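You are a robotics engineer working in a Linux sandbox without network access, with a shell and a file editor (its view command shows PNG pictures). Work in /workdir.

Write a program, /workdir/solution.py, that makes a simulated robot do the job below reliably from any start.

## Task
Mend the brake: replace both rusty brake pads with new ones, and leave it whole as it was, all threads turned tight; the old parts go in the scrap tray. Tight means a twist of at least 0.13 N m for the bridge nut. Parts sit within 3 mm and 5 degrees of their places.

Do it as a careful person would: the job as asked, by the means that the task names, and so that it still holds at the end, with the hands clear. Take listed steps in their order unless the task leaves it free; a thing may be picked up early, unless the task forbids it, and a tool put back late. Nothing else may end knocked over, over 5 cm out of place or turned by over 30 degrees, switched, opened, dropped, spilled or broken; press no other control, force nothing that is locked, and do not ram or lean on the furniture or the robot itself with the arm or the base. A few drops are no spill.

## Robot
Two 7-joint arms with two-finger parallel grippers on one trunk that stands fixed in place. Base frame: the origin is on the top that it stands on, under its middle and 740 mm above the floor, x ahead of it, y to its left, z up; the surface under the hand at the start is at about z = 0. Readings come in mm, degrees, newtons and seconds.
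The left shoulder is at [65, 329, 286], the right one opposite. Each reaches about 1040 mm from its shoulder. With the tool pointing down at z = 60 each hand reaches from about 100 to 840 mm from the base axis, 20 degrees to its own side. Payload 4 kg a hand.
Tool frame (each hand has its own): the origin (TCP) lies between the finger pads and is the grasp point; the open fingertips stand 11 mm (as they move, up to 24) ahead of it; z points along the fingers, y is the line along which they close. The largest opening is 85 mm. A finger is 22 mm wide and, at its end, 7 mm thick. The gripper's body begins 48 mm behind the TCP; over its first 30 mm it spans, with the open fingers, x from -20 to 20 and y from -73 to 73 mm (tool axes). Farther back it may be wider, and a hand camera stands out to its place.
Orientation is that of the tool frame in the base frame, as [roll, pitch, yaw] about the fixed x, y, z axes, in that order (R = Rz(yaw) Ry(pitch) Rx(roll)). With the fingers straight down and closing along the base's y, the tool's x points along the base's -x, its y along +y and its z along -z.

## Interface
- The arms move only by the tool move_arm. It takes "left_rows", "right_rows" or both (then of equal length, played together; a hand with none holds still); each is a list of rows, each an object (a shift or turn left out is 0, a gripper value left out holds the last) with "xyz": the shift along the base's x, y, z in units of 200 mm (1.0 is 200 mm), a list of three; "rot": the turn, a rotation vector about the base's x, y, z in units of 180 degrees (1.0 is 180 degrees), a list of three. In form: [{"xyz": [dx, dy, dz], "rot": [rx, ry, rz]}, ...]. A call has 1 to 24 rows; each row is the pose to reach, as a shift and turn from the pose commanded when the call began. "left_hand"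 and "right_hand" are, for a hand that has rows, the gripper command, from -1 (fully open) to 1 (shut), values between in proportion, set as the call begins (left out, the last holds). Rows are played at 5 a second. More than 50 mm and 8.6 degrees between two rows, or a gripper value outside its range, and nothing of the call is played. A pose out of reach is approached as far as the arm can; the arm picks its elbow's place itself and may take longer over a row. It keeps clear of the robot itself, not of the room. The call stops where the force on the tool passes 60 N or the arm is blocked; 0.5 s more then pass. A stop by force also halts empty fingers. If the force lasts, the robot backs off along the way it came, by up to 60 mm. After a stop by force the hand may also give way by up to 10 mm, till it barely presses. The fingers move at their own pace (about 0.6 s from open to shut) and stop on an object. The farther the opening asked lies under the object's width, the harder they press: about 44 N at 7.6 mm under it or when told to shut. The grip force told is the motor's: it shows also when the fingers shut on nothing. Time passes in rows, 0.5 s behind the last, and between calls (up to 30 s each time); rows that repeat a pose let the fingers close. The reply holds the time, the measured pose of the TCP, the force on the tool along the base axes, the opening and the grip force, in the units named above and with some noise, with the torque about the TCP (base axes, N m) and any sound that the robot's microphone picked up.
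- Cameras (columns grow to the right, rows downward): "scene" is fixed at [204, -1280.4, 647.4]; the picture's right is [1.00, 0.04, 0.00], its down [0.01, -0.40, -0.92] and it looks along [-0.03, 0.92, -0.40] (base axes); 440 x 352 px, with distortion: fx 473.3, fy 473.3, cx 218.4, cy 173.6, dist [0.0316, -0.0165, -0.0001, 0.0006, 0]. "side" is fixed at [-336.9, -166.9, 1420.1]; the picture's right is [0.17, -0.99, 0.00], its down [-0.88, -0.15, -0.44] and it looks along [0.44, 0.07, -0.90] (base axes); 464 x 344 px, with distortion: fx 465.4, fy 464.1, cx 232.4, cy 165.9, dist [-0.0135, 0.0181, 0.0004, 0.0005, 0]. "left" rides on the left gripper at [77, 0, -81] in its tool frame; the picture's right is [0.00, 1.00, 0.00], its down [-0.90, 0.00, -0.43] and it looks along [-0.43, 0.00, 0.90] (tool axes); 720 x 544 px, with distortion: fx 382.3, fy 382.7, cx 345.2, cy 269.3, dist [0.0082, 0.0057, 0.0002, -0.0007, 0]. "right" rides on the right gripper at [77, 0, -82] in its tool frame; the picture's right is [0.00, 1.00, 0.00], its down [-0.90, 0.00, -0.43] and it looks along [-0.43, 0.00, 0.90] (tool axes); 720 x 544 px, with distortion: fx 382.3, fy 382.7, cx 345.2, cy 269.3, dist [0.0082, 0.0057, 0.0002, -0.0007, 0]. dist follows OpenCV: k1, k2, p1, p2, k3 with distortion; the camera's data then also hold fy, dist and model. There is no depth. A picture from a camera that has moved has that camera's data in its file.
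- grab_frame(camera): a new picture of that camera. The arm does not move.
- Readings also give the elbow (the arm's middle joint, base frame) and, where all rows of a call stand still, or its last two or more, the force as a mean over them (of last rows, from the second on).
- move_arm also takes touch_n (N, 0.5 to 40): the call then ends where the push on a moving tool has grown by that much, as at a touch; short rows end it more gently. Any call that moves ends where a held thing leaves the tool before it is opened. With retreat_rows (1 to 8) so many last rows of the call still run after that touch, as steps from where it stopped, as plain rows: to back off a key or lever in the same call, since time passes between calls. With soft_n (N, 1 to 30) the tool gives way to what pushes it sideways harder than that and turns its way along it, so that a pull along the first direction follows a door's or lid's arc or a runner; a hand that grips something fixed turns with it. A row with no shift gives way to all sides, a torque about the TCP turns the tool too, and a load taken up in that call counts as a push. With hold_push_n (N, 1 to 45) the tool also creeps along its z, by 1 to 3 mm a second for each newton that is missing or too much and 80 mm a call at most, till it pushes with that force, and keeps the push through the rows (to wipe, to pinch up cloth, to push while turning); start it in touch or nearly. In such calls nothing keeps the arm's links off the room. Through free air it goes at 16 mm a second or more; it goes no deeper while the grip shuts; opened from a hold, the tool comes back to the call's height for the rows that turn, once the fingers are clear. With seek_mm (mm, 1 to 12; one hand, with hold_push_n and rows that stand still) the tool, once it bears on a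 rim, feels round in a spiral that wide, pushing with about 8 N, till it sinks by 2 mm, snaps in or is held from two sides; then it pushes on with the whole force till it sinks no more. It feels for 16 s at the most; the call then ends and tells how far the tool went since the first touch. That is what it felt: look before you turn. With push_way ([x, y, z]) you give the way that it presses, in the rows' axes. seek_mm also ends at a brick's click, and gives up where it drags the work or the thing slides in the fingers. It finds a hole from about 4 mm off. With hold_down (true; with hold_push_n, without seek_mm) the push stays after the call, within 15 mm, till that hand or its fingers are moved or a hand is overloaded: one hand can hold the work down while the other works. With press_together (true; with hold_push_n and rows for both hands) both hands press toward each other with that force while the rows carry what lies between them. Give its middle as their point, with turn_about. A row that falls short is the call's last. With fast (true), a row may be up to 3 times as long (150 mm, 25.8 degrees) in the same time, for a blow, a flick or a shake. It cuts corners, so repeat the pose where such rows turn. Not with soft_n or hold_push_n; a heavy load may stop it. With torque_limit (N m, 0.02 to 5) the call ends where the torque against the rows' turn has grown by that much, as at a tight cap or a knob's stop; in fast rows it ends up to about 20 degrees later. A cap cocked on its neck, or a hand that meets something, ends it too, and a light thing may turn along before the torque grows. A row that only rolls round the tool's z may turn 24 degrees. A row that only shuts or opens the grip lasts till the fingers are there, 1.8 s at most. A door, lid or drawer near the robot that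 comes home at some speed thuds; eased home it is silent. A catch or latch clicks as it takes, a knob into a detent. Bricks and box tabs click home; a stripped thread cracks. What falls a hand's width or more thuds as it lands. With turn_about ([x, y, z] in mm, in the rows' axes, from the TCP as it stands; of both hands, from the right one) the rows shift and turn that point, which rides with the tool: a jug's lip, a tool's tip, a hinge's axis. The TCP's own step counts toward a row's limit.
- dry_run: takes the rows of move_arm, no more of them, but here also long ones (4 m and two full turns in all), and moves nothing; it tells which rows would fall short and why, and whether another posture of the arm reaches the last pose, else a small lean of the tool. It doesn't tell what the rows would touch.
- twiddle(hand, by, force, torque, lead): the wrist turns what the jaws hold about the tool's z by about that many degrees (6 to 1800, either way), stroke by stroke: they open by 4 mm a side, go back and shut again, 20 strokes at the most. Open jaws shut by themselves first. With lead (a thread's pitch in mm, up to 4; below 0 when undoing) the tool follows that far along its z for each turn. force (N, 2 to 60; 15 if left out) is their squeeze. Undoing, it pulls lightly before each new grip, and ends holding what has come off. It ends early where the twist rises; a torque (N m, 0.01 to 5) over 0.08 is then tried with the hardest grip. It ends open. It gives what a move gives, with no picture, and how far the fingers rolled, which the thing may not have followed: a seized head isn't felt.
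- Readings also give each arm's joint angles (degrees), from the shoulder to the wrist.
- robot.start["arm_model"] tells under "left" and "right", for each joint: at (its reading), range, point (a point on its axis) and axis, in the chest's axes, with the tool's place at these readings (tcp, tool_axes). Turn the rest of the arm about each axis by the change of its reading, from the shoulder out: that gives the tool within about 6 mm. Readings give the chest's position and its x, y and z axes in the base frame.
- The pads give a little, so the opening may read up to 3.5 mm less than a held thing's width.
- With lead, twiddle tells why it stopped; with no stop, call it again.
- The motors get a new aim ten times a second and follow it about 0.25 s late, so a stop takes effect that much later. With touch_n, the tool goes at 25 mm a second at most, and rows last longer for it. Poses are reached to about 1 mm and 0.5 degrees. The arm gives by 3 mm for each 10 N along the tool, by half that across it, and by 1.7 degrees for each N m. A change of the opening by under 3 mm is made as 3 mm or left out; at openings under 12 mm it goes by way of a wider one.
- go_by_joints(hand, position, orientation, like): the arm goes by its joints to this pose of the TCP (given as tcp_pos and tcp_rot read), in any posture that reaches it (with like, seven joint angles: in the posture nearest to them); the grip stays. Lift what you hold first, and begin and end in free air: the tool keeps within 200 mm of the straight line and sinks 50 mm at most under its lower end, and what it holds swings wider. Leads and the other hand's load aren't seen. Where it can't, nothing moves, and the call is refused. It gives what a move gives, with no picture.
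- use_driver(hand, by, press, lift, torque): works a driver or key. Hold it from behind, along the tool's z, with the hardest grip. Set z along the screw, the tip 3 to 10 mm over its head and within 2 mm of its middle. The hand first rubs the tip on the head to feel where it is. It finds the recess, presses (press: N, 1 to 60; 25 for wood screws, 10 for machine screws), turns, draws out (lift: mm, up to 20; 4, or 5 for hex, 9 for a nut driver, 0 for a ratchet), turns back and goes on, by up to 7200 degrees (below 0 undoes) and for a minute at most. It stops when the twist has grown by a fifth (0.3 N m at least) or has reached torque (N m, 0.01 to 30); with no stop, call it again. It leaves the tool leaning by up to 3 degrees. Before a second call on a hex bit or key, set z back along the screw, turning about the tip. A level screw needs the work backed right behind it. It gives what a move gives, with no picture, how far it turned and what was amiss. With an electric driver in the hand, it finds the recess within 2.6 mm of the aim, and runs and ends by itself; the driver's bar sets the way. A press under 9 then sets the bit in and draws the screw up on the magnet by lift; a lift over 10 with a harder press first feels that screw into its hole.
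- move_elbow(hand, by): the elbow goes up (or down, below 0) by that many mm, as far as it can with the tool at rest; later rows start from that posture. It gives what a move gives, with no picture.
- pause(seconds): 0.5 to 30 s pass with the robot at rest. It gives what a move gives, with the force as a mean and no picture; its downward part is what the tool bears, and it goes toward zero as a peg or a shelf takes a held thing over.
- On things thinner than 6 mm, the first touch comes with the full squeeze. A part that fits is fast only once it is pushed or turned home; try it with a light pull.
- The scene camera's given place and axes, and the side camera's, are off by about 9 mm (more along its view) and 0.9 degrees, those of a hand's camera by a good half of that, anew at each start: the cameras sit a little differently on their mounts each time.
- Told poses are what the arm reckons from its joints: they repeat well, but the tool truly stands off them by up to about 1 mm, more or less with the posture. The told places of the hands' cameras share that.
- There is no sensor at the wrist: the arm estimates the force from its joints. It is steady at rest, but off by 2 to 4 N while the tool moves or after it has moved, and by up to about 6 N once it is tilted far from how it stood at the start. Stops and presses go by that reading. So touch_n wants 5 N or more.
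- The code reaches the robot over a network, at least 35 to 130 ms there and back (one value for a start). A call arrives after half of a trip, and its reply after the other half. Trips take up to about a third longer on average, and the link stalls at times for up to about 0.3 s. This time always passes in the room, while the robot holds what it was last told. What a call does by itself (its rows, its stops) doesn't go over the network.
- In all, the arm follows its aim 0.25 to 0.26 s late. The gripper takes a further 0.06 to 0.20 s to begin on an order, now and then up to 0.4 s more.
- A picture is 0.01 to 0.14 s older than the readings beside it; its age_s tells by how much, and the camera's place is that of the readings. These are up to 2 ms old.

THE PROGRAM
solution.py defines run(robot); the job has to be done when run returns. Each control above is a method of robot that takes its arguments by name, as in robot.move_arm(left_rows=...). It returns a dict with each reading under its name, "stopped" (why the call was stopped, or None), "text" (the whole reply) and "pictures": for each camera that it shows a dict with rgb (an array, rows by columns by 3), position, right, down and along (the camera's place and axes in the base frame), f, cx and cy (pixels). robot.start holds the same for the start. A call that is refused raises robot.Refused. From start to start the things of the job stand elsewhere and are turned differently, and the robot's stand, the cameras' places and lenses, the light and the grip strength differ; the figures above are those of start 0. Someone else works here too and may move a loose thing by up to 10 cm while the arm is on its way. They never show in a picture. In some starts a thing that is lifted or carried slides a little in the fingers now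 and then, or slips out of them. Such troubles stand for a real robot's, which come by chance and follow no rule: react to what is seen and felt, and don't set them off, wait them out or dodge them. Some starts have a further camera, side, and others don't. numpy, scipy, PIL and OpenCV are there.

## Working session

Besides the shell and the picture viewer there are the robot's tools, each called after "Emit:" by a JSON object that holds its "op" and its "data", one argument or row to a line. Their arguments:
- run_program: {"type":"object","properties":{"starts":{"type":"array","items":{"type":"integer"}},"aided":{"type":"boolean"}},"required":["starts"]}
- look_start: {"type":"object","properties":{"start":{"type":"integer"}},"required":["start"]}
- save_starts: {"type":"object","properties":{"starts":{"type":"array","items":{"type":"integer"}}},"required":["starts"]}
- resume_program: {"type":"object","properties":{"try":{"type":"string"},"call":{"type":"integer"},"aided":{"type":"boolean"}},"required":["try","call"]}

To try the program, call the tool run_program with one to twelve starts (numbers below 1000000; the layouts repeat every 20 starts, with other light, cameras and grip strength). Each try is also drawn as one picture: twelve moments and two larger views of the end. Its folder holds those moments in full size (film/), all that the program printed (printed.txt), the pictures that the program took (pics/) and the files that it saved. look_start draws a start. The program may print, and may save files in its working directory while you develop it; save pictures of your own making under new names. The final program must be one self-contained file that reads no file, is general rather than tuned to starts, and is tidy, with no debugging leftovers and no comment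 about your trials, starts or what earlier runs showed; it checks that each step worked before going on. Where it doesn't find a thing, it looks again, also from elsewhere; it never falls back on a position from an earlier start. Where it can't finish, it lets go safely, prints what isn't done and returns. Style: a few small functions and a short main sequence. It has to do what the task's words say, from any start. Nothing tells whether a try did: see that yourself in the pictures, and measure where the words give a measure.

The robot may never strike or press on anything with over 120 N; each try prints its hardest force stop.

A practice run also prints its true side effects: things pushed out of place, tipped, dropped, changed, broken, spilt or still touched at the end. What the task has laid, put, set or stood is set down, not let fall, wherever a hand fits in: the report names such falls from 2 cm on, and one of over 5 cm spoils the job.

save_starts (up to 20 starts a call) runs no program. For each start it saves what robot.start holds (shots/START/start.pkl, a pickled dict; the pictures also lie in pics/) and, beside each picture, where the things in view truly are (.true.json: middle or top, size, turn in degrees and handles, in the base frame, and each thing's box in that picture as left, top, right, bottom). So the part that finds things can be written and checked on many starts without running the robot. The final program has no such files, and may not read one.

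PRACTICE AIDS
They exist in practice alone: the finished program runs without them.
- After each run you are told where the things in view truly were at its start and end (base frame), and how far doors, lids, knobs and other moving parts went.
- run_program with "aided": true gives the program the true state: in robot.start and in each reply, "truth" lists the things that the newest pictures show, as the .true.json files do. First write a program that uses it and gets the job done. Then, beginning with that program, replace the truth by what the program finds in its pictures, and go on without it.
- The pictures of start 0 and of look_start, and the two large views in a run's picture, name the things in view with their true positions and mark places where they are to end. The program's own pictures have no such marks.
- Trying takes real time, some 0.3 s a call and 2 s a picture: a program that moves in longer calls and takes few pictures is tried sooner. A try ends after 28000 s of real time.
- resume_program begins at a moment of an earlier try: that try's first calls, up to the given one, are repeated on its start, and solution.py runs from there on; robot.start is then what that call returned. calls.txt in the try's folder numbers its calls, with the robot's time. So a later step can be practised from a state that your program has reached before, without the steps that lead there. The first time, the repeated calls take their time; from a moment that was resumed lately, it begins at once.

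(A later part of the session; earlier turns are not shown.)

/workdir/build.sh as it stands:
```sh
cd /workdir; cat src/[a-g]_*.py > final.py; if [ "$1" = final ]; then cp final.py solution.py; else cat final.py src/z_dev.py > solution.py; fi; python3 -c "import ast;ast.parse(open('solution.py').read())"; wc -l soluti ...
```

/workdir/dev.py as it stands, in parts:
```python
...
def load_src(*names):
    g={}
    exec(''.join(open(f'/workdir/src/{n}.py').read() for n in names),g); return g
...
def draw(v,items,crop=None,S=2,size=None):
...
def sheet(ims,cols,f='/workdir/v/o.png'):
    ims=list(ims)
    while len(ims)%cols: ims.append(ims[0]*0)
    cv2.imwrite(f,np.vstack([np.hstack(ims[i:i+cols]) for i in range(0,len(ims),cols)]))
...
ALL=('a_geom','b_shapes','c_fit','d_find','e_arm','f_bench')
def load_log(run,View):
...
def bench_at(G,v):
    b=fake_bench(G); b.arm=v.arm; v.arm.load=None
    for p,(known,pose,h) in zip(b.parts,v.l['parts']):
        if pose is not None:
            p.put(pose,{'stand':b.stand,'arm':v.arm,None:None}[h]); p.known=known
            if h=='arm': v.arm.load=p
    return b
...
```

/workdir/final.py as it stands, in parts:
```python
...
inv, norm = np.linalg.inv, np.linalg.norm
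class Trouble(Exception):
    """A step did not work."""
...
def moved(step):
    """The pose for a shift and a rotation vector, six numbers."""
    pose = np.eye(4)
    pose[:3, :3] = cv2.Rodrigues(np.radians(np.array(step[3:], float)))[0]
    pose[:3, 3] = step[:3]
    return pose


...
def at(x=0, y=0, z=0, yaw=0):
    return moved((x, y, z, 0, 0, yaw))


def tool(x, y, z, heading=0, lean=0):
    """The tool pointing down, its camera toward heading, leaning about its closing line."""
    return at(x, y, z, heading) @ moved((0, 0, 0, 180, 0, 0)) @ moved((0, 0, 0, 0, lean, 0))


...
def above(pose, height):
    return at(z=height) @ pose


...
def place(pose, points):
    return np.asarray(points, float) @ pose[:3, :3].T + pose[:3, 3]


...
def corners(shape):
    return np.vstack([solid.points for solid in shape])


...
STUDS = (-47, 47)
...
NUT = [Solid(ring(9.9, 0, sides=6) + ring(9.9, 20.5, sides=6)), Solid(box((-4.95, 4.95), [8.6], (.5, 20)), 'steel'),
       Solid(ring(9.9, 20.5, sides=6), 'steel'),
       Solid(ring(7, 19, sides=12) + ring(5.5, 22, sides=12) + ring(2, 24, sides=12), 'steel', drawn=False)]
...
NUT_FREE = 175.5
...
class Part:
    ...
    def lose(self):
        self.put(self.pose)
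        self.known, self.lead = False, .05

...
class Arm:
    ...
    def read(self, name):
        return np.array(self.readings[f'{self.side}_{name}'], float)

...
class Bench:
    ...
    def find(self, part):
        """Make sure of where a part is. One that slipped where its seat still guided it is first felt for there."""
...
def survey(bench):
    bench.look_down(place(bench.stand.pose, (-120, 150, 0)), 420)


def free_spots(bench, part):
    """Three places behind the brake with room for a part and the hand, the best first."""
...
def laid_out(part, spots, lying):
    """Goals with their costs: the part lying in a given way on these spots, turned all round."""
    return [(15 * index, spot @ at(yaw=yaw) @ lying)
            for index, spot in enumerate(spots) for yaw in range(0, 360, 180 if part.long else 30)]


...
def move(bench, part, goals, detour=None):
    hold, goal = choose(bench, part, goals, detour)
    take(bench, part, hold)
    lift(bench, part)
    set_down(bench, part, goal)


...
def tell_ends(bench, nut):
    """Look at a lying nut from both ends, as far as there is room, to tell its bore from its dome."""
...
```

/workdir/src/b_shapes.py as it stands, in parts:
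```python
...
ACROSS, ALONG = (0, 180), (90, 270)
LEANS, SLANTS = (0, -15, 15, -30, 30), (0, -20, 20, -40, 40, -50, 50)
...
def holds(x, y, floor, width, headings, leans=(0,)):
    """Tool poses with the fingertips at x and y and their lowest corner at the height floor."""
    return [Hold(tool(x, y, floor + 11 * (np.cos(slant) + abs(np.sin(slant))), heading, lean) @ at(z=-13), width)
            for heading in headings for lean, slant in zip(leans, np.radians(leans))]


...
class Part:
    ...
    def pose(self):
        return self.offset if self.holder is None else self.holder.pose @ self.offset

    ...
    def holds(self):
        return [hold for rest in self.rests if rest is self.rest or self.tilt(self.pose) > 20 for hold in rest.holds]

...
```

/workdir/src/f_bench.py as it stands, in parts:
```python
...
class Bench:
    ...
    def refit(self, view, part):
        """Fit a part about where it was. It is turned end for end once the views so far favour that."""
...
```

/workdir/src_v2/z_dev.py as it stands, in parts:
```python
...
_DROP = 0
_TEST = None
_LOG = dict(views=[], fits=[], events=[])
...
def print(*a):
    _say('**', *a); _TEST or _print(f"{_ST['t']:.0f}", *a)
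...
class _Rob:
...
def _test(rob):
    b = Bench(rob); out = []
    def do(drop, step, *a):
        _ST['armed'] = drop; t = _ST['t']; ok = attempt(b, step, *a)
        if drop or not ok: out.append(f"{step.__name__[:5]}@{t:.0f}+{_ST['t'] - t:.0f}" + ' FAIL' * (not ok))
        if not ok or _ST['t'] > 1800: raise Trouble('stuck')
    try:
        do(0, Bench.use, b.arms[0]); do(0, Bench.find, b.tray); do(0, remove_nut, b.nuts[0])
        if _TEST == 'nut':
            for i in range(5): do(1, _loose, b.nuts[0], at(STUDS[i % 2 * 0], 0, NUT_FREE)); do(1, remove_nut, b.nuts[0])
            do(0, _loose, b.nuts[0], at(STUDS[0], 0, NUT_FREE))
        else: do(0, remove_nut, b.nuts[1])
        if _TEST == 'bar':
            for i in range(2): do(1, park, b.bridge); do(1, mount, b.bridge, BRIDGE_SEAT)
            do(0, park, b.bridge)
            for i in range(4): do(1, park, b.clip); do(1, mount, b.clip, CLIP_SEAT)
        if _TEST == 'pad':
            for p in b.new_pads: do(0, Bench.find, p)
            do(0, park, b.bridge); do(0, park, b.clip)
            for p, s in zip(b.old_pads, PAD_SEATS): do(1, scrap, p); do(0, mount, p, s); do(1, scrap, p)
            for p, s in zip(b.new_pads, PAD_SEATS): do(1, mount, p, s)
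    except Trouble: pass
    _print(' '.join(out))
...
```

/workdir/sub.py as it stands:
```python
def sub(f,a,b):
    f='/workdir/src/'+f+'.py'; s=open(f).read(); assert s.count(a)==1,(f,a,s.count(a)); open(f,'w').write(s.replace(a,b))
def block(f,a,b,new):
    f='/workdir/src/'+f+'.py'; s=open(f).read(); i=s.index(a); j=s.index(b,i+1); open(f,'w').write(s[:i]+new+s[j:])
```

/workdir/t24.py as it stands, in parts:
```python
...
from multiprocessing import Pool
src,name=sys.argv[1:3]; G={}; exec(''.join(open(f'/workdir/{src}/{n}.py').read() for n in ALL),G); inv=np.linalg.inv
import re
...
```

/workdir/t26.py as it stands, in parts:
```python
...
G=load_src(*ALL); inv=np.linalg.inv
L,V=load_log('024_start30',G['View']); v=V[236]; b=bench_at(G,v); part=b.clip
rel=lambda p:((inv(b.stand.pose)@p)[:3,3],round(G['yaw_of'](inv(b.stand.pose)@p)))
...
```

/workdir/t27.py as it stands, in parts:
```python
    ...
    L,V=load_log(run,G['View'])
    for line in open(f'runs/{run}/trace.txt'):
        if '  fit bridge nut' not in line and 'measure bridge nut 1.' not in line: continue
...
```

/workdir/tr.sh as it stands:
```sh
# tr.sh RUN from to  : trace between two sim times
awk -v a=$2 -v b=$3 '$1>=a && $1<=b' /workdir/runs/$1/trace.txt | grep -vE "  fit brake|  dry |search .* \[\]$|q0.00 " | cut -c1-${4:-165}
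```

View /workdir/v/o.png

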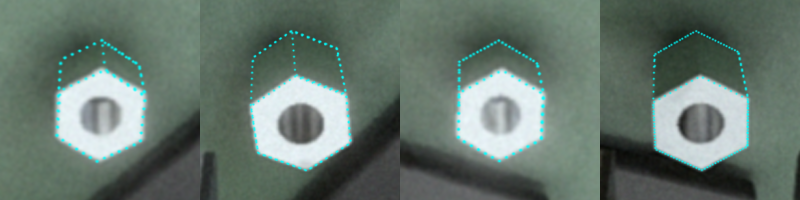

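```bash
cd /workdir; cat > t29.py <<'E'
from dev import *
ims=[]
for src in ('src_v2','src'):
  G={}; exec(''.join(open(f'/workdir/{src}/{n}.py').read() for n in ALL),G)
  for run in ('025_start35','024_start30'):
    L,V=load_log(run,G['View'])
    for line in [l for l in open(f'runs/{run}/trace.txt') if '  fit clip z' in l][-4:]:
        n=int(line.split()[1][1:]); v=V[n]; b=bench_at(G,v); part=b.clip
        if part.holder is b.stand: continue
        q,p=b.refit(v,part); w,c=G['stencil'](v,part,p,1); print(src,run,n,round(v.tool[2,3]),round(q,2),round(G['cover'](v,part,p),2),w.shape)
        if src=='src' and len(ims)<4: ims+=[draw(v,[(part.shape,p)],300,S=2),cv2.resize(((np.sign(w)+1)*127).astype(np.uint8),(300,300))[...,None].repeat(3,2)]
sheet(ims,4)
E
python3 t29.py
```

```text
src_v2 025_start35 220 76 0.89 0.0 (200, 95)
src_v2 025_start35 357 135 0.93 0.0 (200, 65)
src_v2 025_start35 360 65 0.83 0.0 (200, 105)
src_v2 024_start30 749 189 0.85 0.42 (200, 47)
src_v2 024_start30 752 119 0.8 0.31 (200, 62)
src_v2 024_start30 786 135 0.91 0.36 (200, 63)
src_v2 024_start30 789 65 0.93 0.0 (200, 99)
src 025_start35 220 76 0.89 -0.14 (200, 95)
src 025_start35 357 135 0.93 -0.1 (200, 65)
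src 025_start35 360 65 0.83 -0.15 (200, 105)
src 024_start30 749 189 0.83 0.49 (200, 48)
src 024_start30 752 119 0.8 0.4 (200, 61)
src 024_start30 786 135 0.91 0.3 (200, 63)
src 024_start30 789 65 0.93 -0.14 (200, 99)
```

```bash
cd /workdir; python3 - <<'E'
from sub import *
sub('z_dev',"""        if _TEST == 'nut':""","""        if _TEST == 'flip':
            def flip(b, nut):
                b.find(nut); survey(b)
                if nut.upright:
                    t = moved((0, 0, 0, 0, 55, 0)); move(b, nut, laid_out(nut, free_spots(b, nut), above(t, -place(t, corners(NUT))[:, 2].min()))); b.find(nut); survey(b)
                tell_ends(b, nut); move(b, nut, laid_out(nut, free_spots(b, nut), nut.rests[2].pose), 100)
                if not nut.upside_down: raise Trouble('not yet flipped')
            for i in range(2):
                do(0, flip, b.nuts[0]); b.nuts[0].lose(); do(0, _loose, b.nuts[0], at(STUDS[0], 0, NUT_FREE))
                if not i: do(0, remove_nut, b.nuts[0])
        elif _TEST == 'nut':""")
sub('z_dev',"_TEST = None","_TEST = 'flip'")
E
sh build.sh; awk 'length>120' final.py
```

```text
1606 solution.py
```

Emit:
{"op": "run_program", "data": {
  "starts": [33,34,41,42],
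  "aided": true
}}

```text
start 33: the program ran to its end; ended at 492 s after 274 calls; force stops 0; side effects: none; picture: runs/026_start33/film.png
truly, at the start (base frame, mm): new brake pad middle [180.0, -322.0, 42.0], turned -111.0 degrees; new brake pad middle [232.0, -343.0, 42.0], turned -111.0 degrees; pad retainer clip middle [150.0, -100.0, 164.0], turned -90.0 degrees; black caliper bridge middle [150.0, -100.0, 162.0], turned -90.0 degrees; bridge nut middle [150.0, -53.0, 180.0], turned -90.0 degrees; bridge nut middle [150.0, -147.0, 180.0], turned -90.0 degrees; rusty brake pad middle [138.0, -100.0, 145.0], turned -90.0 degrees; rusty brake pad middle [162.0, -100.0, 145.0], turned 90.0 degrees; scrap top [160.0, 170.0, 4.0], turned -90.0 degrees; brake leaflet middle [435.0, -503.0, 133.0], turned -85.0 degrees; brake stand middle [155.0, -100.0, 90.0], turned -90.0 degrees
truly, at the end (base frame, mm): new brake pad middle [180.0, -322.0, 42.0], turned -111.0 degrees; new brake pad middle [232.0, -343.0, 42.0], turned -111.0 degrees; pad retainer clip middle [149.0, -100.0, 164.0], turned -90.0 degrees; black caliper bridge middle [149.0, -100.0, 162.0], turned -90.0 degrees; bridge nut middle [395.0, -3.0, 9.0], turned 180.0 degrees; bridge nut middle [150.0, -147.0, 180.0], turned -90.0 degrees; rusty brake pad middle [138.0, -100.0, 145.0], turned -90.0 degrees; rusty brake pad middle [161.0, -100.0, 145.0], turned 90.0 degrees; scrap top [160.0, 170.0, 4.0], turned -90.0 degrees; brake stand middle [154.0, -100.0, 90.0], turned -90.0 degrees; scrap tray middle [160.0, 170.0, 18.0], turned -90.0 degrees; black spin-on filter middle [500.0, 320.0, 41.0], turned -90.0 degrees; slotted pad block middle [206.0, -333.0, 11.0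], turned -111.0 degrees
flip@176+316 FAIL

start 34: the program ran to its end; ended at 602 s after 348 calls; force stops 0; side effects: none; picture: runs/026_start34/film.png
truly, at the start (base frame, mm): new brake pad middle [94.0, -185.0, 42.0], turned -52.0 degrees; new brake pad middle [138.0, -151.0, 42.0], turned -52.0 degrees; pad retainer clip middle [200.0, 50.0, 164.0], turned -90.0 degrees; black caliper bridge middle [200.0, 50.0, 162.0], turned -90.0 degrees; bridge nut middle [200.0, 97.0, 180.0], turned -90.0 degrees; bridge nut middle [200.0, 3.0, 180.0], turned -90.0 degrees; rusty brake pad middle [188.0, 50.0, 145.0], turned -90.0 degrees; rusty brake pad middle [212.0, 50.0, 145.0], turned 90.0 degrees; scrap top [210.0, 320.0, 4.0], turned -90.0 degrees; brake stand middle [205.0, 50.0, 90.0], turned -90.0 degrees; caliper paint can middle [530.0, 600.0, 63.0], turned -90.0 degrees; black spin-on filter middle [550.0, 470.0, 41.0], turned -90.0 degrees; brake leaflet middle [489.0, -233.0, 133.0], turned -92.0 degrees; slotted pad block middle [116.0, -168.0, 11.0], turned -52.0 degrees
truly, at the end (base frame, mm): new brake pad middle [94.0, -185.0, 42.0], turned -52.0 degrees; new brake pad middle [138.0, -151.0, 42.0], turned -52.0 degrees; pad retainer clip middle [200.0, 50.0, 164.0], turned -90.0 degrees; black caliper bridge middle [200.0, 50.0, 162.0], turned -90.0 degrees; bridge nut middle [375.0, 218.0, 9.0], turned 2.0 degrees; bridge nut middle [200.0, 3.0, 180.0], turned -90.0 degrees; rusty brake pad middle [188.0, 50.0, 145.0], turned -90.0 degrees; rusty brake pad middle [212.0, 50.0, 145.0], turned 90.0 degrees; scrap top [210.0, 320.0, 4.0], turned -90.0 degrees; scrap tray middle [210.0, 320.0, 18.0], turned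 -90.0 degrees; brake stand middle [205.0, 50.0, 90.0], turned -90.0 degrees; black spin-on filter middle [550.0, 470.0, 41.0], turned -90.0 degrees; caliper paint can middle [530.0, 600.0, 63.0], turned -90.0 degrees; brake leaflet middle [489.0, -233.0, 133.0], turned -92.0 degrees; slotted pad block middle [116.0, -168.0, 11.0], turned -52.0 degrees
flip@193+409 FAIL

start 41: the program ran to its end; ended at 519 s after 273 calls; force stops 0; side effects: none; picture: runs/026_start41/film.png
truly, at the start (base frame, mm): new brake pad middle [229.0, -332.0, 42.0], turned -112.0 degrees; new brake pad middle [281.0, -353.0, 42.0], turned -112.0 degrees; pad retainer clip middle [150.0, -100.0, 164.0], turned -90.0 degrees; black caliper bridge middle [150.0, -100.0, 162.0], turned -90.0 degrees; bridge nut middle [150.0, -53.0, 180.0], turned -90.0 degrees; bridge nut middle [150.0, -147.0, 180.0], turned -90.0 degrees; rusty brake pad middle [138.0, -100.0, 145.0], turned -90.0 degrees; rusty brake pad middle [162.0, -100.0, 145.0], turned 90.0 degrees; scrap top [160.0, 170.0, 4.0], turned -90.0 degrees; brake leaflet middle [463.0, -495.0, 133.0], turned -89.0 degrees; slotted pad block middle [255.0, -343.0, 11.0], turned -112.0 degrees; brake stand middle [155.0, -100.0, 90.0], turned -90.0 degrees
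truly, at the end (base frame, mm): new brake pad middle [229.0, -332.0, 42.0], turned -112.0 degrees; new brake pad middle [281.0, -353.0, 42.0], turned -112.0 degrees; pad retainer clip middle [149.0, -100.0, 164.0], turned -90.0 degrees; black caliper bridge middle [149.0, -100.0, 162.0], turned -90.0 degrees; bridge nut middle [385.0, -3.0, 9.0], turned -76.0 degrees; bridge nut middle [149.0, -147.0, 180.0], turned -90.0 degrees; rusty brake pad middle [137.0, -100.0, 145.0], turned -90.0 degrees; rusty brake pad middle [161.0, -100.0, 145.0], turned 90.0 degrees; scrap top [160.0, 170.0, 4.0], turned -90.0 degrees; brake stand middle [154.0, -100.0, 90.0], turned -90.0 degrees; scrap tray middle [160.0, 170.0, 18.0], turned -90.0 degrees; slotted pad block middle [255.0, -343.0, 11.0], turned -112.0 degrees; black spin-on filter middle [500.0, 320.0, 41.0], turned -90.0 degrees
flip@185+334 FAIL

start 42: the program ran to its end; ended at 510 s after 274 calls; force stops 0; side effects: none; picture: runs/026_start42/film.png
truly, at the start (base frame, mm): new brake pad middle [194.0, -163.0, 42.0], turned -84.0 degrees; new brake pad middle [250.0, -157.0, 42.0], turned -84.0 degrees; pad retainer clip middle [250.0, 100.0, 164.0], turned -90.0 degrees; black caliper bridge middle [250.0, 100.0, 162.0], turned -90.0 degrees; bridge nut middle [250.0, 147.0, 180.0], turned -90.0 degrees; bridge nut middle [250.0, 53.0, 180.0], turned -90.0 degrees; rusty brake pad middle [238.0, 100.0, 145.0], turned -90.0 degrees; rusty brake pad middle [262.0, 100.0, 145.0], turned 90.0 degrees; scrap top [260.0, 370.0, 4.0], turned -90.0 degrees; brake stand middle [255.0, 100.0, 90.0], turned -90.0 degrees; brake leaflet middle [526.0, -142.0, 133.0], turned -83.0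 degrees; black spin-on filter middle [600.0, 520.0, 41.0], turned -90.0 degrees; caliper paint can middle [580.0, 650.0, 63.0], turned -90.0 degrees
truly, at the end (base frame, mm): new brake pad middle [194.0, -163.0, 42.0], turned -84.0 degrees; new brake pad middle [250.0, -157.0, 42.0], turned -84.0 degrees; pad retainer clip middle [250.0, 100.0, 164.0], turned -90.0 degrees; black caliper bridge middle [250.0, 100.0, 162.0], turned -90.0 degrees; bridge nut middle [415.0, 269.0, 9.0], turned 0.0 degrees; bridge nut middle [250.0, 53.0, 180.0], turned -90.0 degrees; rusty brake pad middle [238.0, 100.0, 145.0], turned -90.0 degrees; rusty brake pad middle [261.0, 100.0, 145.0], turned 90.0 degrees; scrap top [260.0, 370.0, 4.0], turned -90.0 degrees; scrap tray middle [260.0, 370.0, 18.0], turned -90.0 degrees; brake stand middle [255.0, 100.0, 90.0], turned -90.0 degrees; black spin-on filter middle [600.0, 520.0, 41.0], turned -90.0 degrees; brake leaflet middle [526.0, -142.0, 133.0], turned -83.0 degrees; caliper paint can middle [580.0, 650.0, 63.0], turned -90.0 degrees
flip@190+320 FAIL
```

```bash
cd /workdir; sh tr.sh 026_start33 176 290 160; python3 - <<'E'
from dev import *
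G=load_src(*ALL); n=G['make_nut'](); print(n.rests[1].pose.round(2), n.rests[2].pose.round(2))
for h in n.rests[1].holds[:14]:
    print(round(G['lean_of'](n.rests[1].pose@h.pose)), [ (round(G['lean_of'](r.pose@h.pose)), (r.pose@h.pose)[2,2].round(1), G['place'](r.pose@h.pose,G['hand_points'](h.opening))[:,2].min().round(1)) for r in (n.rests[0],n.rests[2])])
E
```

```text
176 #84   fit bridge nut z78 q0.66 lead 0.40 err [ 0.3  0.8 -0.1] -0.6
176 #84 ===== flip bridge nut cpu 4
183 #89 choose left bridge nut w17 rest0>0 lean 0>55 twist -68 -77 [-80 180   0] [-80 240   8] cpu 4
187 #91   fit bridge nut z138 q0.73 lead 0.40 err [ 0.9  0.8 -0.1] -0.6
191 #94   fit bridge nut z68 q0.56 lead 0.40 err [ 0.7  0.6 -0.1] 0.3
197 #99   took bridge nut 16.8 [-0.5 -0.9  0.1]
201 #102   load bridge nut q0.37 [-0.  0.  0.  0. -0.  0.] err [-0.2  1.5  0.3] 0.4
204 #104   load bridge nut q0.38 [-0.  0.  0.  0. -0.  0.] err [-0.5  0.5 -0.5] -14.9 TILT 55
223 #114   search bridge nut at [-80 239 401] [(1.27, '[ 0.9  0.3 -1. ] rest1 TILT 90'), (1.13, '[ 1.  -3.2 -0.9] rest1 TILT 90')]
228 #120 measure bridge nut 1.43 tilt 0 [-86 245   9] err [-0.2 -0.8 -0.4] rest1 TILT 90
236 #127   fit bridge nut z55 q0.65 lead 0.40 err [-0.3  0.1 -0.4] rest1 TILT 90
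236 #127 ** no arm finds a way to move the bridge nut
258 #135   search bridge nut at [-86 244 400] [(1.38, '[-0.3 -1.  -0.3] rest1 TILT 90'), (1.25, '[-0.4 -4.4  0. ] rest1 TILT 90')]
263 #141 measure bridge nut 1.46 tilt 0 [-86 245   9] err [ 0.2 -0.6 -0.4] rest1 TILT 90
270 #148   fit bridge nut z56 q0.69 lead 0.40 err [-0.1  0.2 -0.4] rest1 TILT 90
270 #148 ** no arm finds a way to move the bridge nut
[[ 1.    0.    0.    0.  ]
 [ 0.    0.   -1.   10.25]
 [ 0.    1.    0.    8.57]
 [ 0.    0.    0.    1.  ]] [[ 1.    0.    0.    0.  ]
 [ 0.   -1.   -0.    0.01]
 [ 0.    0.   -1.   24.  ]
 [ 0.    0.    0.    1.  ]]
0 [(90, np.float64(-0.0), np.float64(-76.8)), (90, np.float64(-0.0), np.float64(-59.2))]
20 [(70, np.float64(0.3), np.float64(-156.3)), (70, np.float64(-0.3), np.float64(-21.8))]
20 [(70, np.float64(-0.3), np.float64(-40.9)), (70, np.float64(0.3), np.float64(-168.8))]
40 [(50, np.float64(0.6), np.float64(-259.8)), (50, np.float64(-0.6), np.float64(-9.7))]
40 [(50, np.float64(-0.6), np.float64(2.0)), (50, np.float64(0.6), np.float64(-272.3))]
50 [(40, np.float64(0.8), np.float64(-299.6)), (40, np.float64(-0.8), np.float64(-9.7))]
50 [(40, np.float64(-0.8), np.float64(2.8)), (40, np.float64(0.8), np.float64(-312.1))]
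0 [(90, np.float64(-0.0), np.float64(-46.8)), (90, np.float64(-0.0), np.float64(-89.2))]
20 [(70, np.float64(-0.3), np.float64(-9.3)), (70, np.float64(0.3), np.float64(-168.8))]
20 [(70, np.float64(0.3), np.float64(-156.3)), (70, np.float64(-0.3), np.float64(-53.4))]
40 [(50, np.float64(-0.6), np.float64(2.8)), (50, np.float64(0.6), np.float64(-272.3))]
40 [(50, np.float64(0.6), np.float64(-259.8)), (50, np.float64(-0.6), np.float64(-10.5))]
50 [(40, np.float64(-0.8), np.float64(2.8)), (40, np.float64(0.8), np.float64(-312.1))]
50 [(40, np.float64(0.8), np.float64(-299.6)), (40, np.float64(-0.8), np.float64(-9.7))]
```

```bash
cd /workdir; python3 - <<'E'
from sub import *
sub('z_dev',"""                tell_ends(b, nut); move(b, nut, laid_out(nut, free_spots(b, nut), nut.rests[2].pose), 100)
""","""                tell_ends(b, nut); H = nut.rests[1].holds; keep = H[:]
                H[:] = [h._replace(pose=inv(nut.rests[1].pose) @ h.pose) for h in holds(0, 5, 2, 19.8, ALONG, SLANTS)]
                try: move(b, nut, laid_out(nut, free_spots(b, nut), nut.rests[2].pose), 100)
                finally: H[:] = keep
""")
E
sh build.sh
```

```text
1609 solution.py
```

Emit:
{"op": "run_program", "data": {
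  "starts": [33,42,39],
  "aided": true
}}

```text
start 33: the program ran to its end; ended at 1053 s after 655 calls; force stops 0; side effects: none; picture: runs/027_start33/film.png
truly, at the start (base frame, mm): new brake pad middle [180.0, -322.0, 42.0], turned -111.0 degrees; new brake pad middle [232.0, -343.0, 42.0], turned -111.0 degrees; pad retainer clip middle [150.0, -100.0, 164.0], turned -90.0 degrees; black caliper bridge middle [150.0, -100.0, 162.0], turned -90.0 degrees; bridge nut middle [150.0, -53.0, 180.0], turned -90.0 degrees; bridge nut middle [150.0, -147.0, 180.0], turned -90.0 degrees; rusty brake pad middle [138.0, -100.0, 145.0], turned -90.0 degrees; rusty brake pad middle [162.0, -100.0, 145.0], turned 90.0 degrees; scrap top [160.0, 170.0, 4.0], turned -90.0 degrees; brake leaflet middle [435.0, -503.0, 133.0], turned -85.0 degrees; brake stand middle [155.0, -100.0, 90.0], turned -90.0 degrees
truly, at the end (base frame, mm): new brake pad middle [180.0, -322.0, 42.0], turned -111.0 degrees; new brake pad middle [232.0, -343.0, 42.0], turned -111.0 degrees; pad retainer clip middle [149.0, -100.0, 164.0], turned -90.0 degrees; black caliper bridge middle [149.0, -100.0, 162.0], turned -90.0 degrees; bridge nut middle [148.0, -53.0, 187.0], turned -179.0 degrees; bridge nut middle [149.0, -147.0, 180.0], turned -90.0 degrees; rusty brake pad middle [137.0, -100.0, 145.0], turned -90.0 degrees; rusty brake pad middle [161.0, -100.0, 145.0], turned 90.0 degrees; scrap top [160.0, 170.0, 4.0], turned -90.0 degrees; brake stand middle [154.0, -100.0, 90.0], turned -90.0 degrees; scrap tray middle [160.0, 170.0, 18.0], turned -90.0 degrees; slotted pad block middle [206.0, -333.0, 11.0], turned -111.0 degrees

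start 42: the program ran to its end; ended at 1674 s after 1122 calls; force stops 0; side effects: none; picture: runs/027_start42/film.png
truly, at the start (base frame, mm): new brake pad middle [194.0, -163.0, 42.0], turned -84.0 degrees; new brake pad middle [250.0, -157.0, 42.0], turned -84.0 degrees; pad retainer clip middle [250.0, 100.0, 164.0], turned -90.0 degrees; black caliper bridge middle [250.0, 100.0, 162.0], turned -90.0 degrees; bridge nut middle [250.0, 147.0, 180.0], turned -90.0 degrees; bridge nut middle [250.0, 53.0, 180.0], turned -90.0 degrees; rusty brake pad middle [238.0, 100.0, 145.0], turned -90.0 degrees; rusty brake pad middle [262.0, 100.0, 145.0], turned 90.0 degrees; scrap top [260.0, 370.0, 4.0], turned -90.0 degrees; brake stand middle [255.0, 100.0, 90.0], turned -90.0 degrees; brake leaflet middle [526.0, -142.0, 133.0], turned -83.0 degrees; black spin-on filter middle [600.0, 520.0, 41.0], turned -90.0 degrees; caliper paint can middle [580.0, 650.0, 63.0], turned -90.0 degrees
truly, at the end (base frame, mm): new brake pad middle [194.0, -163.0, 42.0], turned -84.0 degrees; new brake pad middle [250.0, -157.0, 42.0], turned -84.0 degrees; pad retainer clip middle [250.0, 100.0, 164.0], turned -90.0 degrees; black caliper bridge middle [250.0, 100.0, 162.0], turned -90.0 degrees; bridge nut middle [250.0, 147.0, 187.0], turned 61.0 degrees; bridge nut middle [250.0, 53.0, 180.0], turned -90.0 degrees; rusty brake pad middle [238.0, 100.0, 145.0], turned -90.0 degrees; rusty brake pad middle [261.0, 100.0, 145.0], turned 90.0 degrees; scrap top [260.0, 370.0, 4.0], turned -90.0 degrees; brake stand middle [255.0, 100.0, 90.0], turned -90.0 degrees; scrap tray middle [260.0, 370.0, 18.0], turned -90.0 degrees; slotted pad block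 middle [222.0, -160.0, 11.0], turned -84.0 degrees; brake leaflet middle [540.0, -153.0, 133.0], turned -85.0 degrees

start 39: the program ran to its end; ended at 1236 s after 752 calls; force stops 0; side effects: none; picture: runs/027_start39/film.png
truly, at the start (base frame, mm): new brake pad middle [433.0, -299.0, 42.0], turned -14.0 degrees; new brake pad middle [447.0, -245.0, 42.0], turned -14.0 degrees; pad retainer clip middle [318.0, -106.0, 164.0], turned -45.0 degrees; black caliper bridge middle [318.0, -106.0, 162.0], turned -45.0 degrees; bridge nut middle [285.0, -73.0, 180.0], turned -45.0 degrees; bridge nut middle [351.0, -139.0, 180.0], turned -45.0 degrees; rusty brake pad middle [310.0, -114.0, 145.0], turned -45.0 degrees; rusty brake pad middle [326.0, -98.0, 145.0], turned 135.0 degrees; scrap top [134.0, 92.0, 4.0], turned -45.0 degrees; brake stand middle [322.0, -102.0, 90.0], turned -45.0 degrees; slotted pad block middle [440.0, -272.0, 11.0], turned -14.0 degrees; brake leaflet middle [701.0, -155.0, 133.0], turned -48.0 degrees
truly, at the end (base frame, mm): new brake pad middle [433.0, -299.0, 42.0], turned -14.0 degrees; new brake pad middle [447.0, -245.0, 42.0], turned -14.0 degrees; pad retainer clip middle [317.0, -106.0, 164.0], turned -45.0 degrees; black caliper bridge middle [317.0, -106.0, 162.0], turned -45.0 degrees; bridge nut middle [284.0, -73.0, 187.0], turned -136.0 degrees; bridge nut middle [351.0, -139.0, 180.0], turned -45.0 degrees; rusty brake pad middle [309.0, -114.0, 145.0], turned -45.0 degrees; rusty brake pad middle [326.0, -98.0, 145.0], turned 135.0 degrees; scrap top [134.0, 92.0, 4.0], turned -45.0 degrees; brake stand middle [321.0, -102.0, 90.0], turned -45.0 degrees; scrap tray middle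 [134.0, 92.0, 18.0], turned -45.0 degrees; slotted pad block middle [440.0, -272.0, 11.0], turned -14.0 degrees
```

```bash
cd /workdir; for s in 33 42 39; do echo == $s; sh tr.sh 027_start$s 170 2000 135 | grep -E "==|choose|\*\*|measure|inserted|TILT 1[0-9][0-9]" | head -40; done
```

```text
== 33
174 #84 ===== flip bridge nut cpu 3
181 #89 choose left bridge nut w17 rest0>0 lean 0>55 twist -67 -75 [-70 179   0] [-70 240   8] cpu 4
228 #120 measure bridge nut 1.48 tilt 0 [-77 244   9] err [ 0.8 -0.8 -0.4] rest1 TILT 90
243 #130 choose left bridge nut w20 rest1>2 lean 40>50 twist -31 -61 [-77 244   9] [-30 180  24] cpu 9
266 #145   load bridge nut q0.51 [ 0.2 -0.  -0.1 -0.   0.  -0. ] err [-0.   0.6 -1.7] rest2 TILT 180
273 #151   fit bridge nut z67 q0.57 lead 0.25 err [ 0.4  0.9 -0.1] rest2 TILT 180
273 #151 ===== _loose bridge nut cpu 11
283 #156   search bridge nut at [-30 179 400] [(1.05, '[144.5 410.1  -3.1] rest1 TILT 180'), (1.03, '[-186.   110.9 -172.6] rest1')]
290 #162 measure bridge nut 0.57 tilt 0 [-477  336    9] err [152.  437.3  -3.4] rest1 TILT 180
298 #174 measure bridge nut 0.00 tilt 0 [ -63 -184   -1] err [-184.3  110.6 -169.2] 0.0
305 #180 measure bridge nut 0.51 tilt 0 [-476  336    9] err [151.8 435.6  -3.4] rest1 TILT 180
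310 #183   search bridge nut at [ 70  72 399] [(1.06, '[1.5 1.1 0. ] 20.9 TILT 180'), (0.94, '[ 59.3  19.6 -16.8] rest1')]
319 #189 measure bridge nut 1.50 tilt 0 [-30 180   0] err [0.7 0.9 0. ] -5.2 TILT 180
326 #192 choose left bridge nut w17 rest0>0 lean 0>0 twist -10 -13 [-30 180   0] [-47   0 176] cpu 22
330 #194   fit bridge nut z138 q0.76 lead 0.05 err [0.4 0.3 0. ] rest2 TILT 180
330 #194 ** the bridge nut does not lie as it did
349 #203 choose left bridge nut w17 rest2>2 lean 25>35 twist -51 -64 [-30 179  24] [-121  180   19] cpu 25
353 #205   fit bridge nut z142 q0.52 lead 0.05 err [1.  0.5 0. ] rest2 TILT 180
357 #208   fit bridge nut z73 q0.52 lead 0.05 err [1.1 1.3 0. ] rest2 TILT 180
366 #216   load bridge nut q0.42 [ 0.  0.  0. -0.  0. -0.] err [0.2 1.2 0.1] rest2 TILT 180
370 #218   load bridge nut q0.36 [ 0.  0.  0. -0.  0. -0.] err [-0.   1.1 -2. ] rest2 TILT 120
394 #234 measure bridge nut 0.48 tilt 0 [-477  336    9] err [155.3 348.8  -0.4] rest1 TILT 90
399 #240 measure bridge nut 0.50 tilt 0 [-477  336    9] err [154.8 349.2  -0.4] rest1 TILT 90
406 #246 measure bridge nut 0.67 tilt 0 [-50  50   8] err [-125.8  -67.3   10.5] 28.9 TILT 90
419 #255 measure bridge nut 1.51 tilt 0 [-131  176    9] err [-0.   1.3 -0.4] rest1 TILT 90
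446 #266 choose left bridge nut w20 rest1>0 lean 50>40 twist -24 -4 [-130  176    9] [-10 180   0] cpu 43
490 #290 choose left bridge nut w17 rest0>0 lean 0>0 twist 29 -13 [ -9 180   0] [-47   0 176] cpu 47
526 #313 inserted bridge nut 175.1 [-0.2 -1.7  1.9]
528 #315 ===== remove_nut bridge nut cpu 49
557 #337 choose left bridge nut w17 rest0>0 lean 0>0 twist 109 -2 [-47  -1 236] [-10 180   0] cpu 50
568 #346 ===== flip bridge nut cpu 50
576 #351 choose left bridge nut w17 rest0>0 lean 0>55 twist -1 -73 [-10 180   0] [-80 180   8] cpu 51
620 #382 measure bridge nut 0.54 tilt 0 [-474  341    9] err [156.4 365.5  -0.4] rest1 TILT 90
626 #388 measure bridge nut 0.50 tilt 0 [-473  340    9] err [156.1 364.9  -0.4] rest1 TILT 90
631 #394 measure bridge nut 1.49 tilt 0 [-86 176   9] err [-0.2 -0.6 -0.4] rest1 TILT 90
645 #405 choose left bridge nut w20 rest1>2 lean 40>50 twist -25 -57 [-87 176   9] [-10 180  24] cpu 60
655 #410 ** the bridge nut does not lie as it did
694 #425 choose left bridge nut w20 rest1>2 lean 40>50 twist -25 -57 [-85 177   9] [-10 180  24] cpu 62
715 #440   load bridge nut q0.66 [ 0.1  0.  -0.1  0.  -0.   0. ] err [ 1.1  0.7 -0.5] rest2 TILT 180
722 #446   fit bridge nut z70 q0.55 lead 0.25 err [ 0.   1.5 -0.2] rest2 TILT 180
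== 42
173 #75 choose left bridge nut w17 rest0>0 lean 0>0 twist 171 -6 [-47   0 235] [-70 180   0] cpu 3
186 #84 ===== flip bridge nut cpu 4
195 #89 choose left bridge nut w17 rest0>0 lean 0>55 twist -127 -117 [-70 180   0] [-140  170    8] cpu 4
242 #120 measure bridge nut 1.46 tilt 0 [-148  169    9] err [ 0.3 -0.8 -0.4] rest1 TILT 90
259 #130 choose left bridge nut w20 rest1>2 lean 40>50 twist -46 -104 [-149  168    8] [-70 180  24] cpu 10
282 #145   load bridge nut q0.76 [ 0.1  0.  -0.2 -0.   0.   0. ] err [-0.9  0.3 -1.6] rest2 TILT 180
289 #151   fit bridge nut z68 q0.74 lead 0.21 err [-0.5  1.   0. ] rest2 TILT 180
289 #151 ===== _loose bridge nut cpu 11
302 #156   search bridge nut at [-70 179 400] [(1.15, '[143.8 361.   -2.2] rest1 TILT 180'), (1.05, '[143.  364.1  -6.7] rest1 TILT 180
309 #163 measure bridge nut 0.57 tilt 0 [-461  334    0] err [151.6 392.5  -0. ] -3.6 TILT 180
319 #170 measure bridge nut 0.51 tilt 0 [-478  339    9] err [152.3 398.3  -3.4] rest1 TILT 180
328 #178 measure bridge nut 0.38 tilt 0 [ 36 336   0] err [ 156.  -104.4    0. ] 11.5 TILT 180
332 #181   search bridge nut at [229   1 399] [(1.01, '[  63.7 -411.8   -2.6] rest1 TILT 180'), (0.96, '[ -56.6  -58.2 -169.3] rest1')]
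343 #188 measure bridge nut 0.79 tilt 0 [349 194   9] err [ 196.5 -312.4 -171.4] rest1
349 #194 measure bridge nut 0.65 tilt 0 [ 95 -67  16] err [ -60.8  -58.4 -163.9] rest1
355 #200 measure bridge nut 0.49 tilt 0 [-61  -8 163] err [ -2.5  98.1 -17.4] rest1
358 #203   search bridge nut at [-170   80  400] [(1.6, '[ 1.6 -0.3 -1.9] 1.0 TILT 180'), (1.03, '[149.  348.9  -1.7] 18.0 TILT 180')]
364 #209 measure bridge nut 1.36 tilt 0 [-70 180   0] err [-0.9  1.3  0. ] 4.2 TILT 180
373 #212 choose left bridge nut w17 rest0>0 lean 0>0 twist 28 15 [-70 180   0] [-47   0 176] cpu 28
375 #214   fit bridge nut z137 q0.66 lead 0.05 err [-1.  -0.2  0. ] rest2 TILT 180
375 #214 ** the bridge nut does not lie as it did
396 #223 choose left bridge nut w17 rest2>2 lean 25>35 twist 38 50 [-69 180  24] [-158  180   19] cpu 31
398 #225   fit bridge nut z143 q0.55 lead 0.05 err [-1.8 -0.4  0. ] rest2 TILT 180
403 #228   fit bridge nut z73 q0.32 lead 0.05 err [-1.8 -0.4  0. ] rest2 TILT 180
403 #228 ** the bridge nut does not lie as it did
421 #236   search bridge nut at [-69 179 399] [(1.12, '[143.2 364.9  -3.1] rest1 TILT 180'), (1.02, '[143.8 361.5  -3. ] rest1 TILT 180
429 #243 measure bridge nut 0.51 tilt 0 [-462  335    0] err [152.7 393.8   0. ] -1.2 TILT 180
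439 #250 measure bridge nut 0.45 tilt 0 [-416  342    9] err [150.9 355.3  -3.4] rest1 TILT 180
448 #258 measure bridge nut 0.51 tilt 0 [-411  351    9] err [160.1 350.5  -3.4] rest1 TILT 180
454 #261   search bridge nut at [231  -1 400] [(0.98, '[  64.8 -411.8   -3.9] rest1 TILT 180'), (0.97, '[ -4.3  93.4 -15.3] -30.0')]
464 #268 measure bridge nut 0.67 tilt 0 [377 198   9] err [ 203.3 -340.5 -171.4] rest1
470 #274 measure bridge nut 0.63 tilt 0 [-43   3 163] err [ -6.8  98.7 -17.4] rest1
478 #281 measure bridge nut 0.71 tilt 0 [388 207   9] err [ 202.8 -329.6 -171.4] rest1
483 #285   search bridge nut at [-170   80  400] [(1.54, '[ 1.8 -0.1  0.5] 0.0 TILT 180'), (1.14, '[ 3.1 -2.3 -4.4] rest1 TILT 180')]
493 #293 measure bridge nut 1.35 tilt 0 [-68 180   0] err [-0.6 -0.7  0. ] 0.5 TILT 180
502 #296 choose left bridge nut w17 rest0>0 lean 0>0 twist -35 15 [-68 180   0] [-47   0 176] cpu 51
505 #298   fit bridge nut z138 q0.75 lead 0.05 err [-0.8  0.5  0. ] rest2 TILT 180
505 #298 ** the bridge nut does not lie as it did
526 #307 choose left bridge nut w17 rest2>2 lean 25>35 twist 37 50 [-69 180  24] [-158  180   19] cpu 53
528 #309   fit bridge nut z143 q0.54 lead 0.05 err [-1.7 -0.1  0. ] rest2 TILT 180
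== 39
176 #84 ===== flip bridge nut cpu 5
183 #89 choose left bridge nut w17 rest0>0 lean 0>55 twist -57 123 [-77 180   0] [-150  180    8] cpu 5
230 #121 measure bridge nut 0.56 tilt 0 [-479  335    9] err [-100.7  341.5   -0.4] rest1 TILT 90
236 #127 measure bridge nut 1.43 tilt 0 [-155  173    9] err [ 0.9  0.6 -0.4] rest1 TILT 90
253 #137 choose left bridge nut w20 rest1>1 lean 0>0 twist -99 -38 [-154  172    9] [-89 185   9] cpu 12
281 #158 ** not yet flipped
300 #167 choose left bridge nut w20 rest1>2 lean 40>50 twist -65 -99 [-88 185   9] [-80 240  24] cpu 15
325 #182   load bridge nut q0.24 [-0.  0.  0.  0.  0. -0.] err [ 1.3 -0.5  2.9] rest2 TILT 179
332 #188   fit bridge nut z72 q0.57 lead 0.32 err [ 5.2  1.2 -0.3] rest2 TILT 180
332 #188 ===== _loose bridge nut cpu 16
340 #193   search bridge nut at [-79 245 400] [(1.07, '[-0.2  0.2 -0.1] -13.9 TILT 180'), (1.02, '[-188.8  304.7   -4.2] rest1 TILT 180
345 #199 measure bridge nut 1.49 tilt 0 [-82 240   0] err [-0.4  0.5  0. ] -1.9 TILT 180
351 #202 choose left bridge nut w17 rest0>0 lean 0>0 twist 12 16 [-82 240   0] [-47   0 176] cpu 21
353 #204   fit bridge nut z136 q0.74 lead 0.05 err [-0.9 -0.4  0. ] rest2 TILT 180
353 #204 ** the bridge nut does not lie as it did
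369 #213 choose left bridge nut w17 rest2>2 lean 25>35 twist -87 41 [-82 239  24] [-68 170  19] cpu 24
373 #215   fit bridge nut z143 q0.44 lead 0.05 err [0.4 0.3 0. ] rest2 TILT 180
378 #218   fit bridge nut z73 q0.55 lead 0.05 err [1.1 1.  0. ] rest2 TILT 180
387 #226   load bridge nut q0.42 [ 0. -0.  0.  0.  0.  0.] err [ 1.2  2.  -0.2] rest2 TILT 180
394 #228   load bridge nut q0.45 [ 0. -0.  0.  0.  0.  0.] err [-1.3  0.2 -1.2] rest2 TILT 120
416 #244 measure bridge nut 0.61 tilt 0 [-479  333    9] err [-174.   392.4   -0.4] rest1 TILT 90
421 #250 measure bridge nut 1.36 tilt 0 [-79 169   9] err [-1.   0.8 -0.4] rest1 TILT 90
448 #264 choose left bridge nut w20 rest1>1 lean 0>0 twist 23 -97 [-78 169   9] [-140  190    9] cpu 35
487 #290 choose left bridge nut w20 rest1>0 lean 50>40 twist -60 42 [-141  191    9] [-30 180   0] cpu 42
530 #315 choose left bridge nut w17 rest0>0 lean 0>0 twist -7 16 [-30 180   0] [-47   0 176] cpu 47
556 #336 inserted bridge nut 176.6 [1.  0.9 2. ]
558 #338 ===== remove_nut bridge nut cpu 50
586 #360 choose left bridge nut w17 rest0>0 lean 0>0 twist 132 -6 [-47   0 235] [-30 180   0] cpu 51
599 #368 ===== flip bridge nut cpu 52
606 #373 choose left bridge nut w17 rest0>0 lean 0>55 twist 53 86 [-30 179   0] [-70 230   8] cpu 53
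636 #393 ** the left arm did not get to [393.  95.  65.]
660 #402 choose left bridge nut w17 rest0>0 lean 30>30 twist 70 -10 [-70 230   9] [-30 180   8] cpu 55
663 #404 ** the bridge nut does not lie as it did
686 #418 measure bridge nut 1.42 tilt 0 [-76 224   9] err [ 0.5  0.2 -0.4] rest1 TILT 90
702 #428 choose left bridge nut w20 rest1>1 lean 0>0 twist 48 -126 [-77 224   9] [-35 171   9] cpu 60
732 #450 ** not yet flipped
756 #459 choose left bridge nut w20 rest1>2 lean 40>50 twist 81 104 [-35 172   9] [-100  180   24] cpu 63
779 #474   load bridge nut q0.19 [ 0.  0. -0. -0.  0. -0.] err [-1.  -1.4  3. ] rest2 TILT 179
786 #480   fit bridge nut z71 q0.79 lead 0.34 err [ 1.8 -5.3 -0.3] rest2 TILT 180
786 #480 ===== _loose bridge nut cpu 65
```

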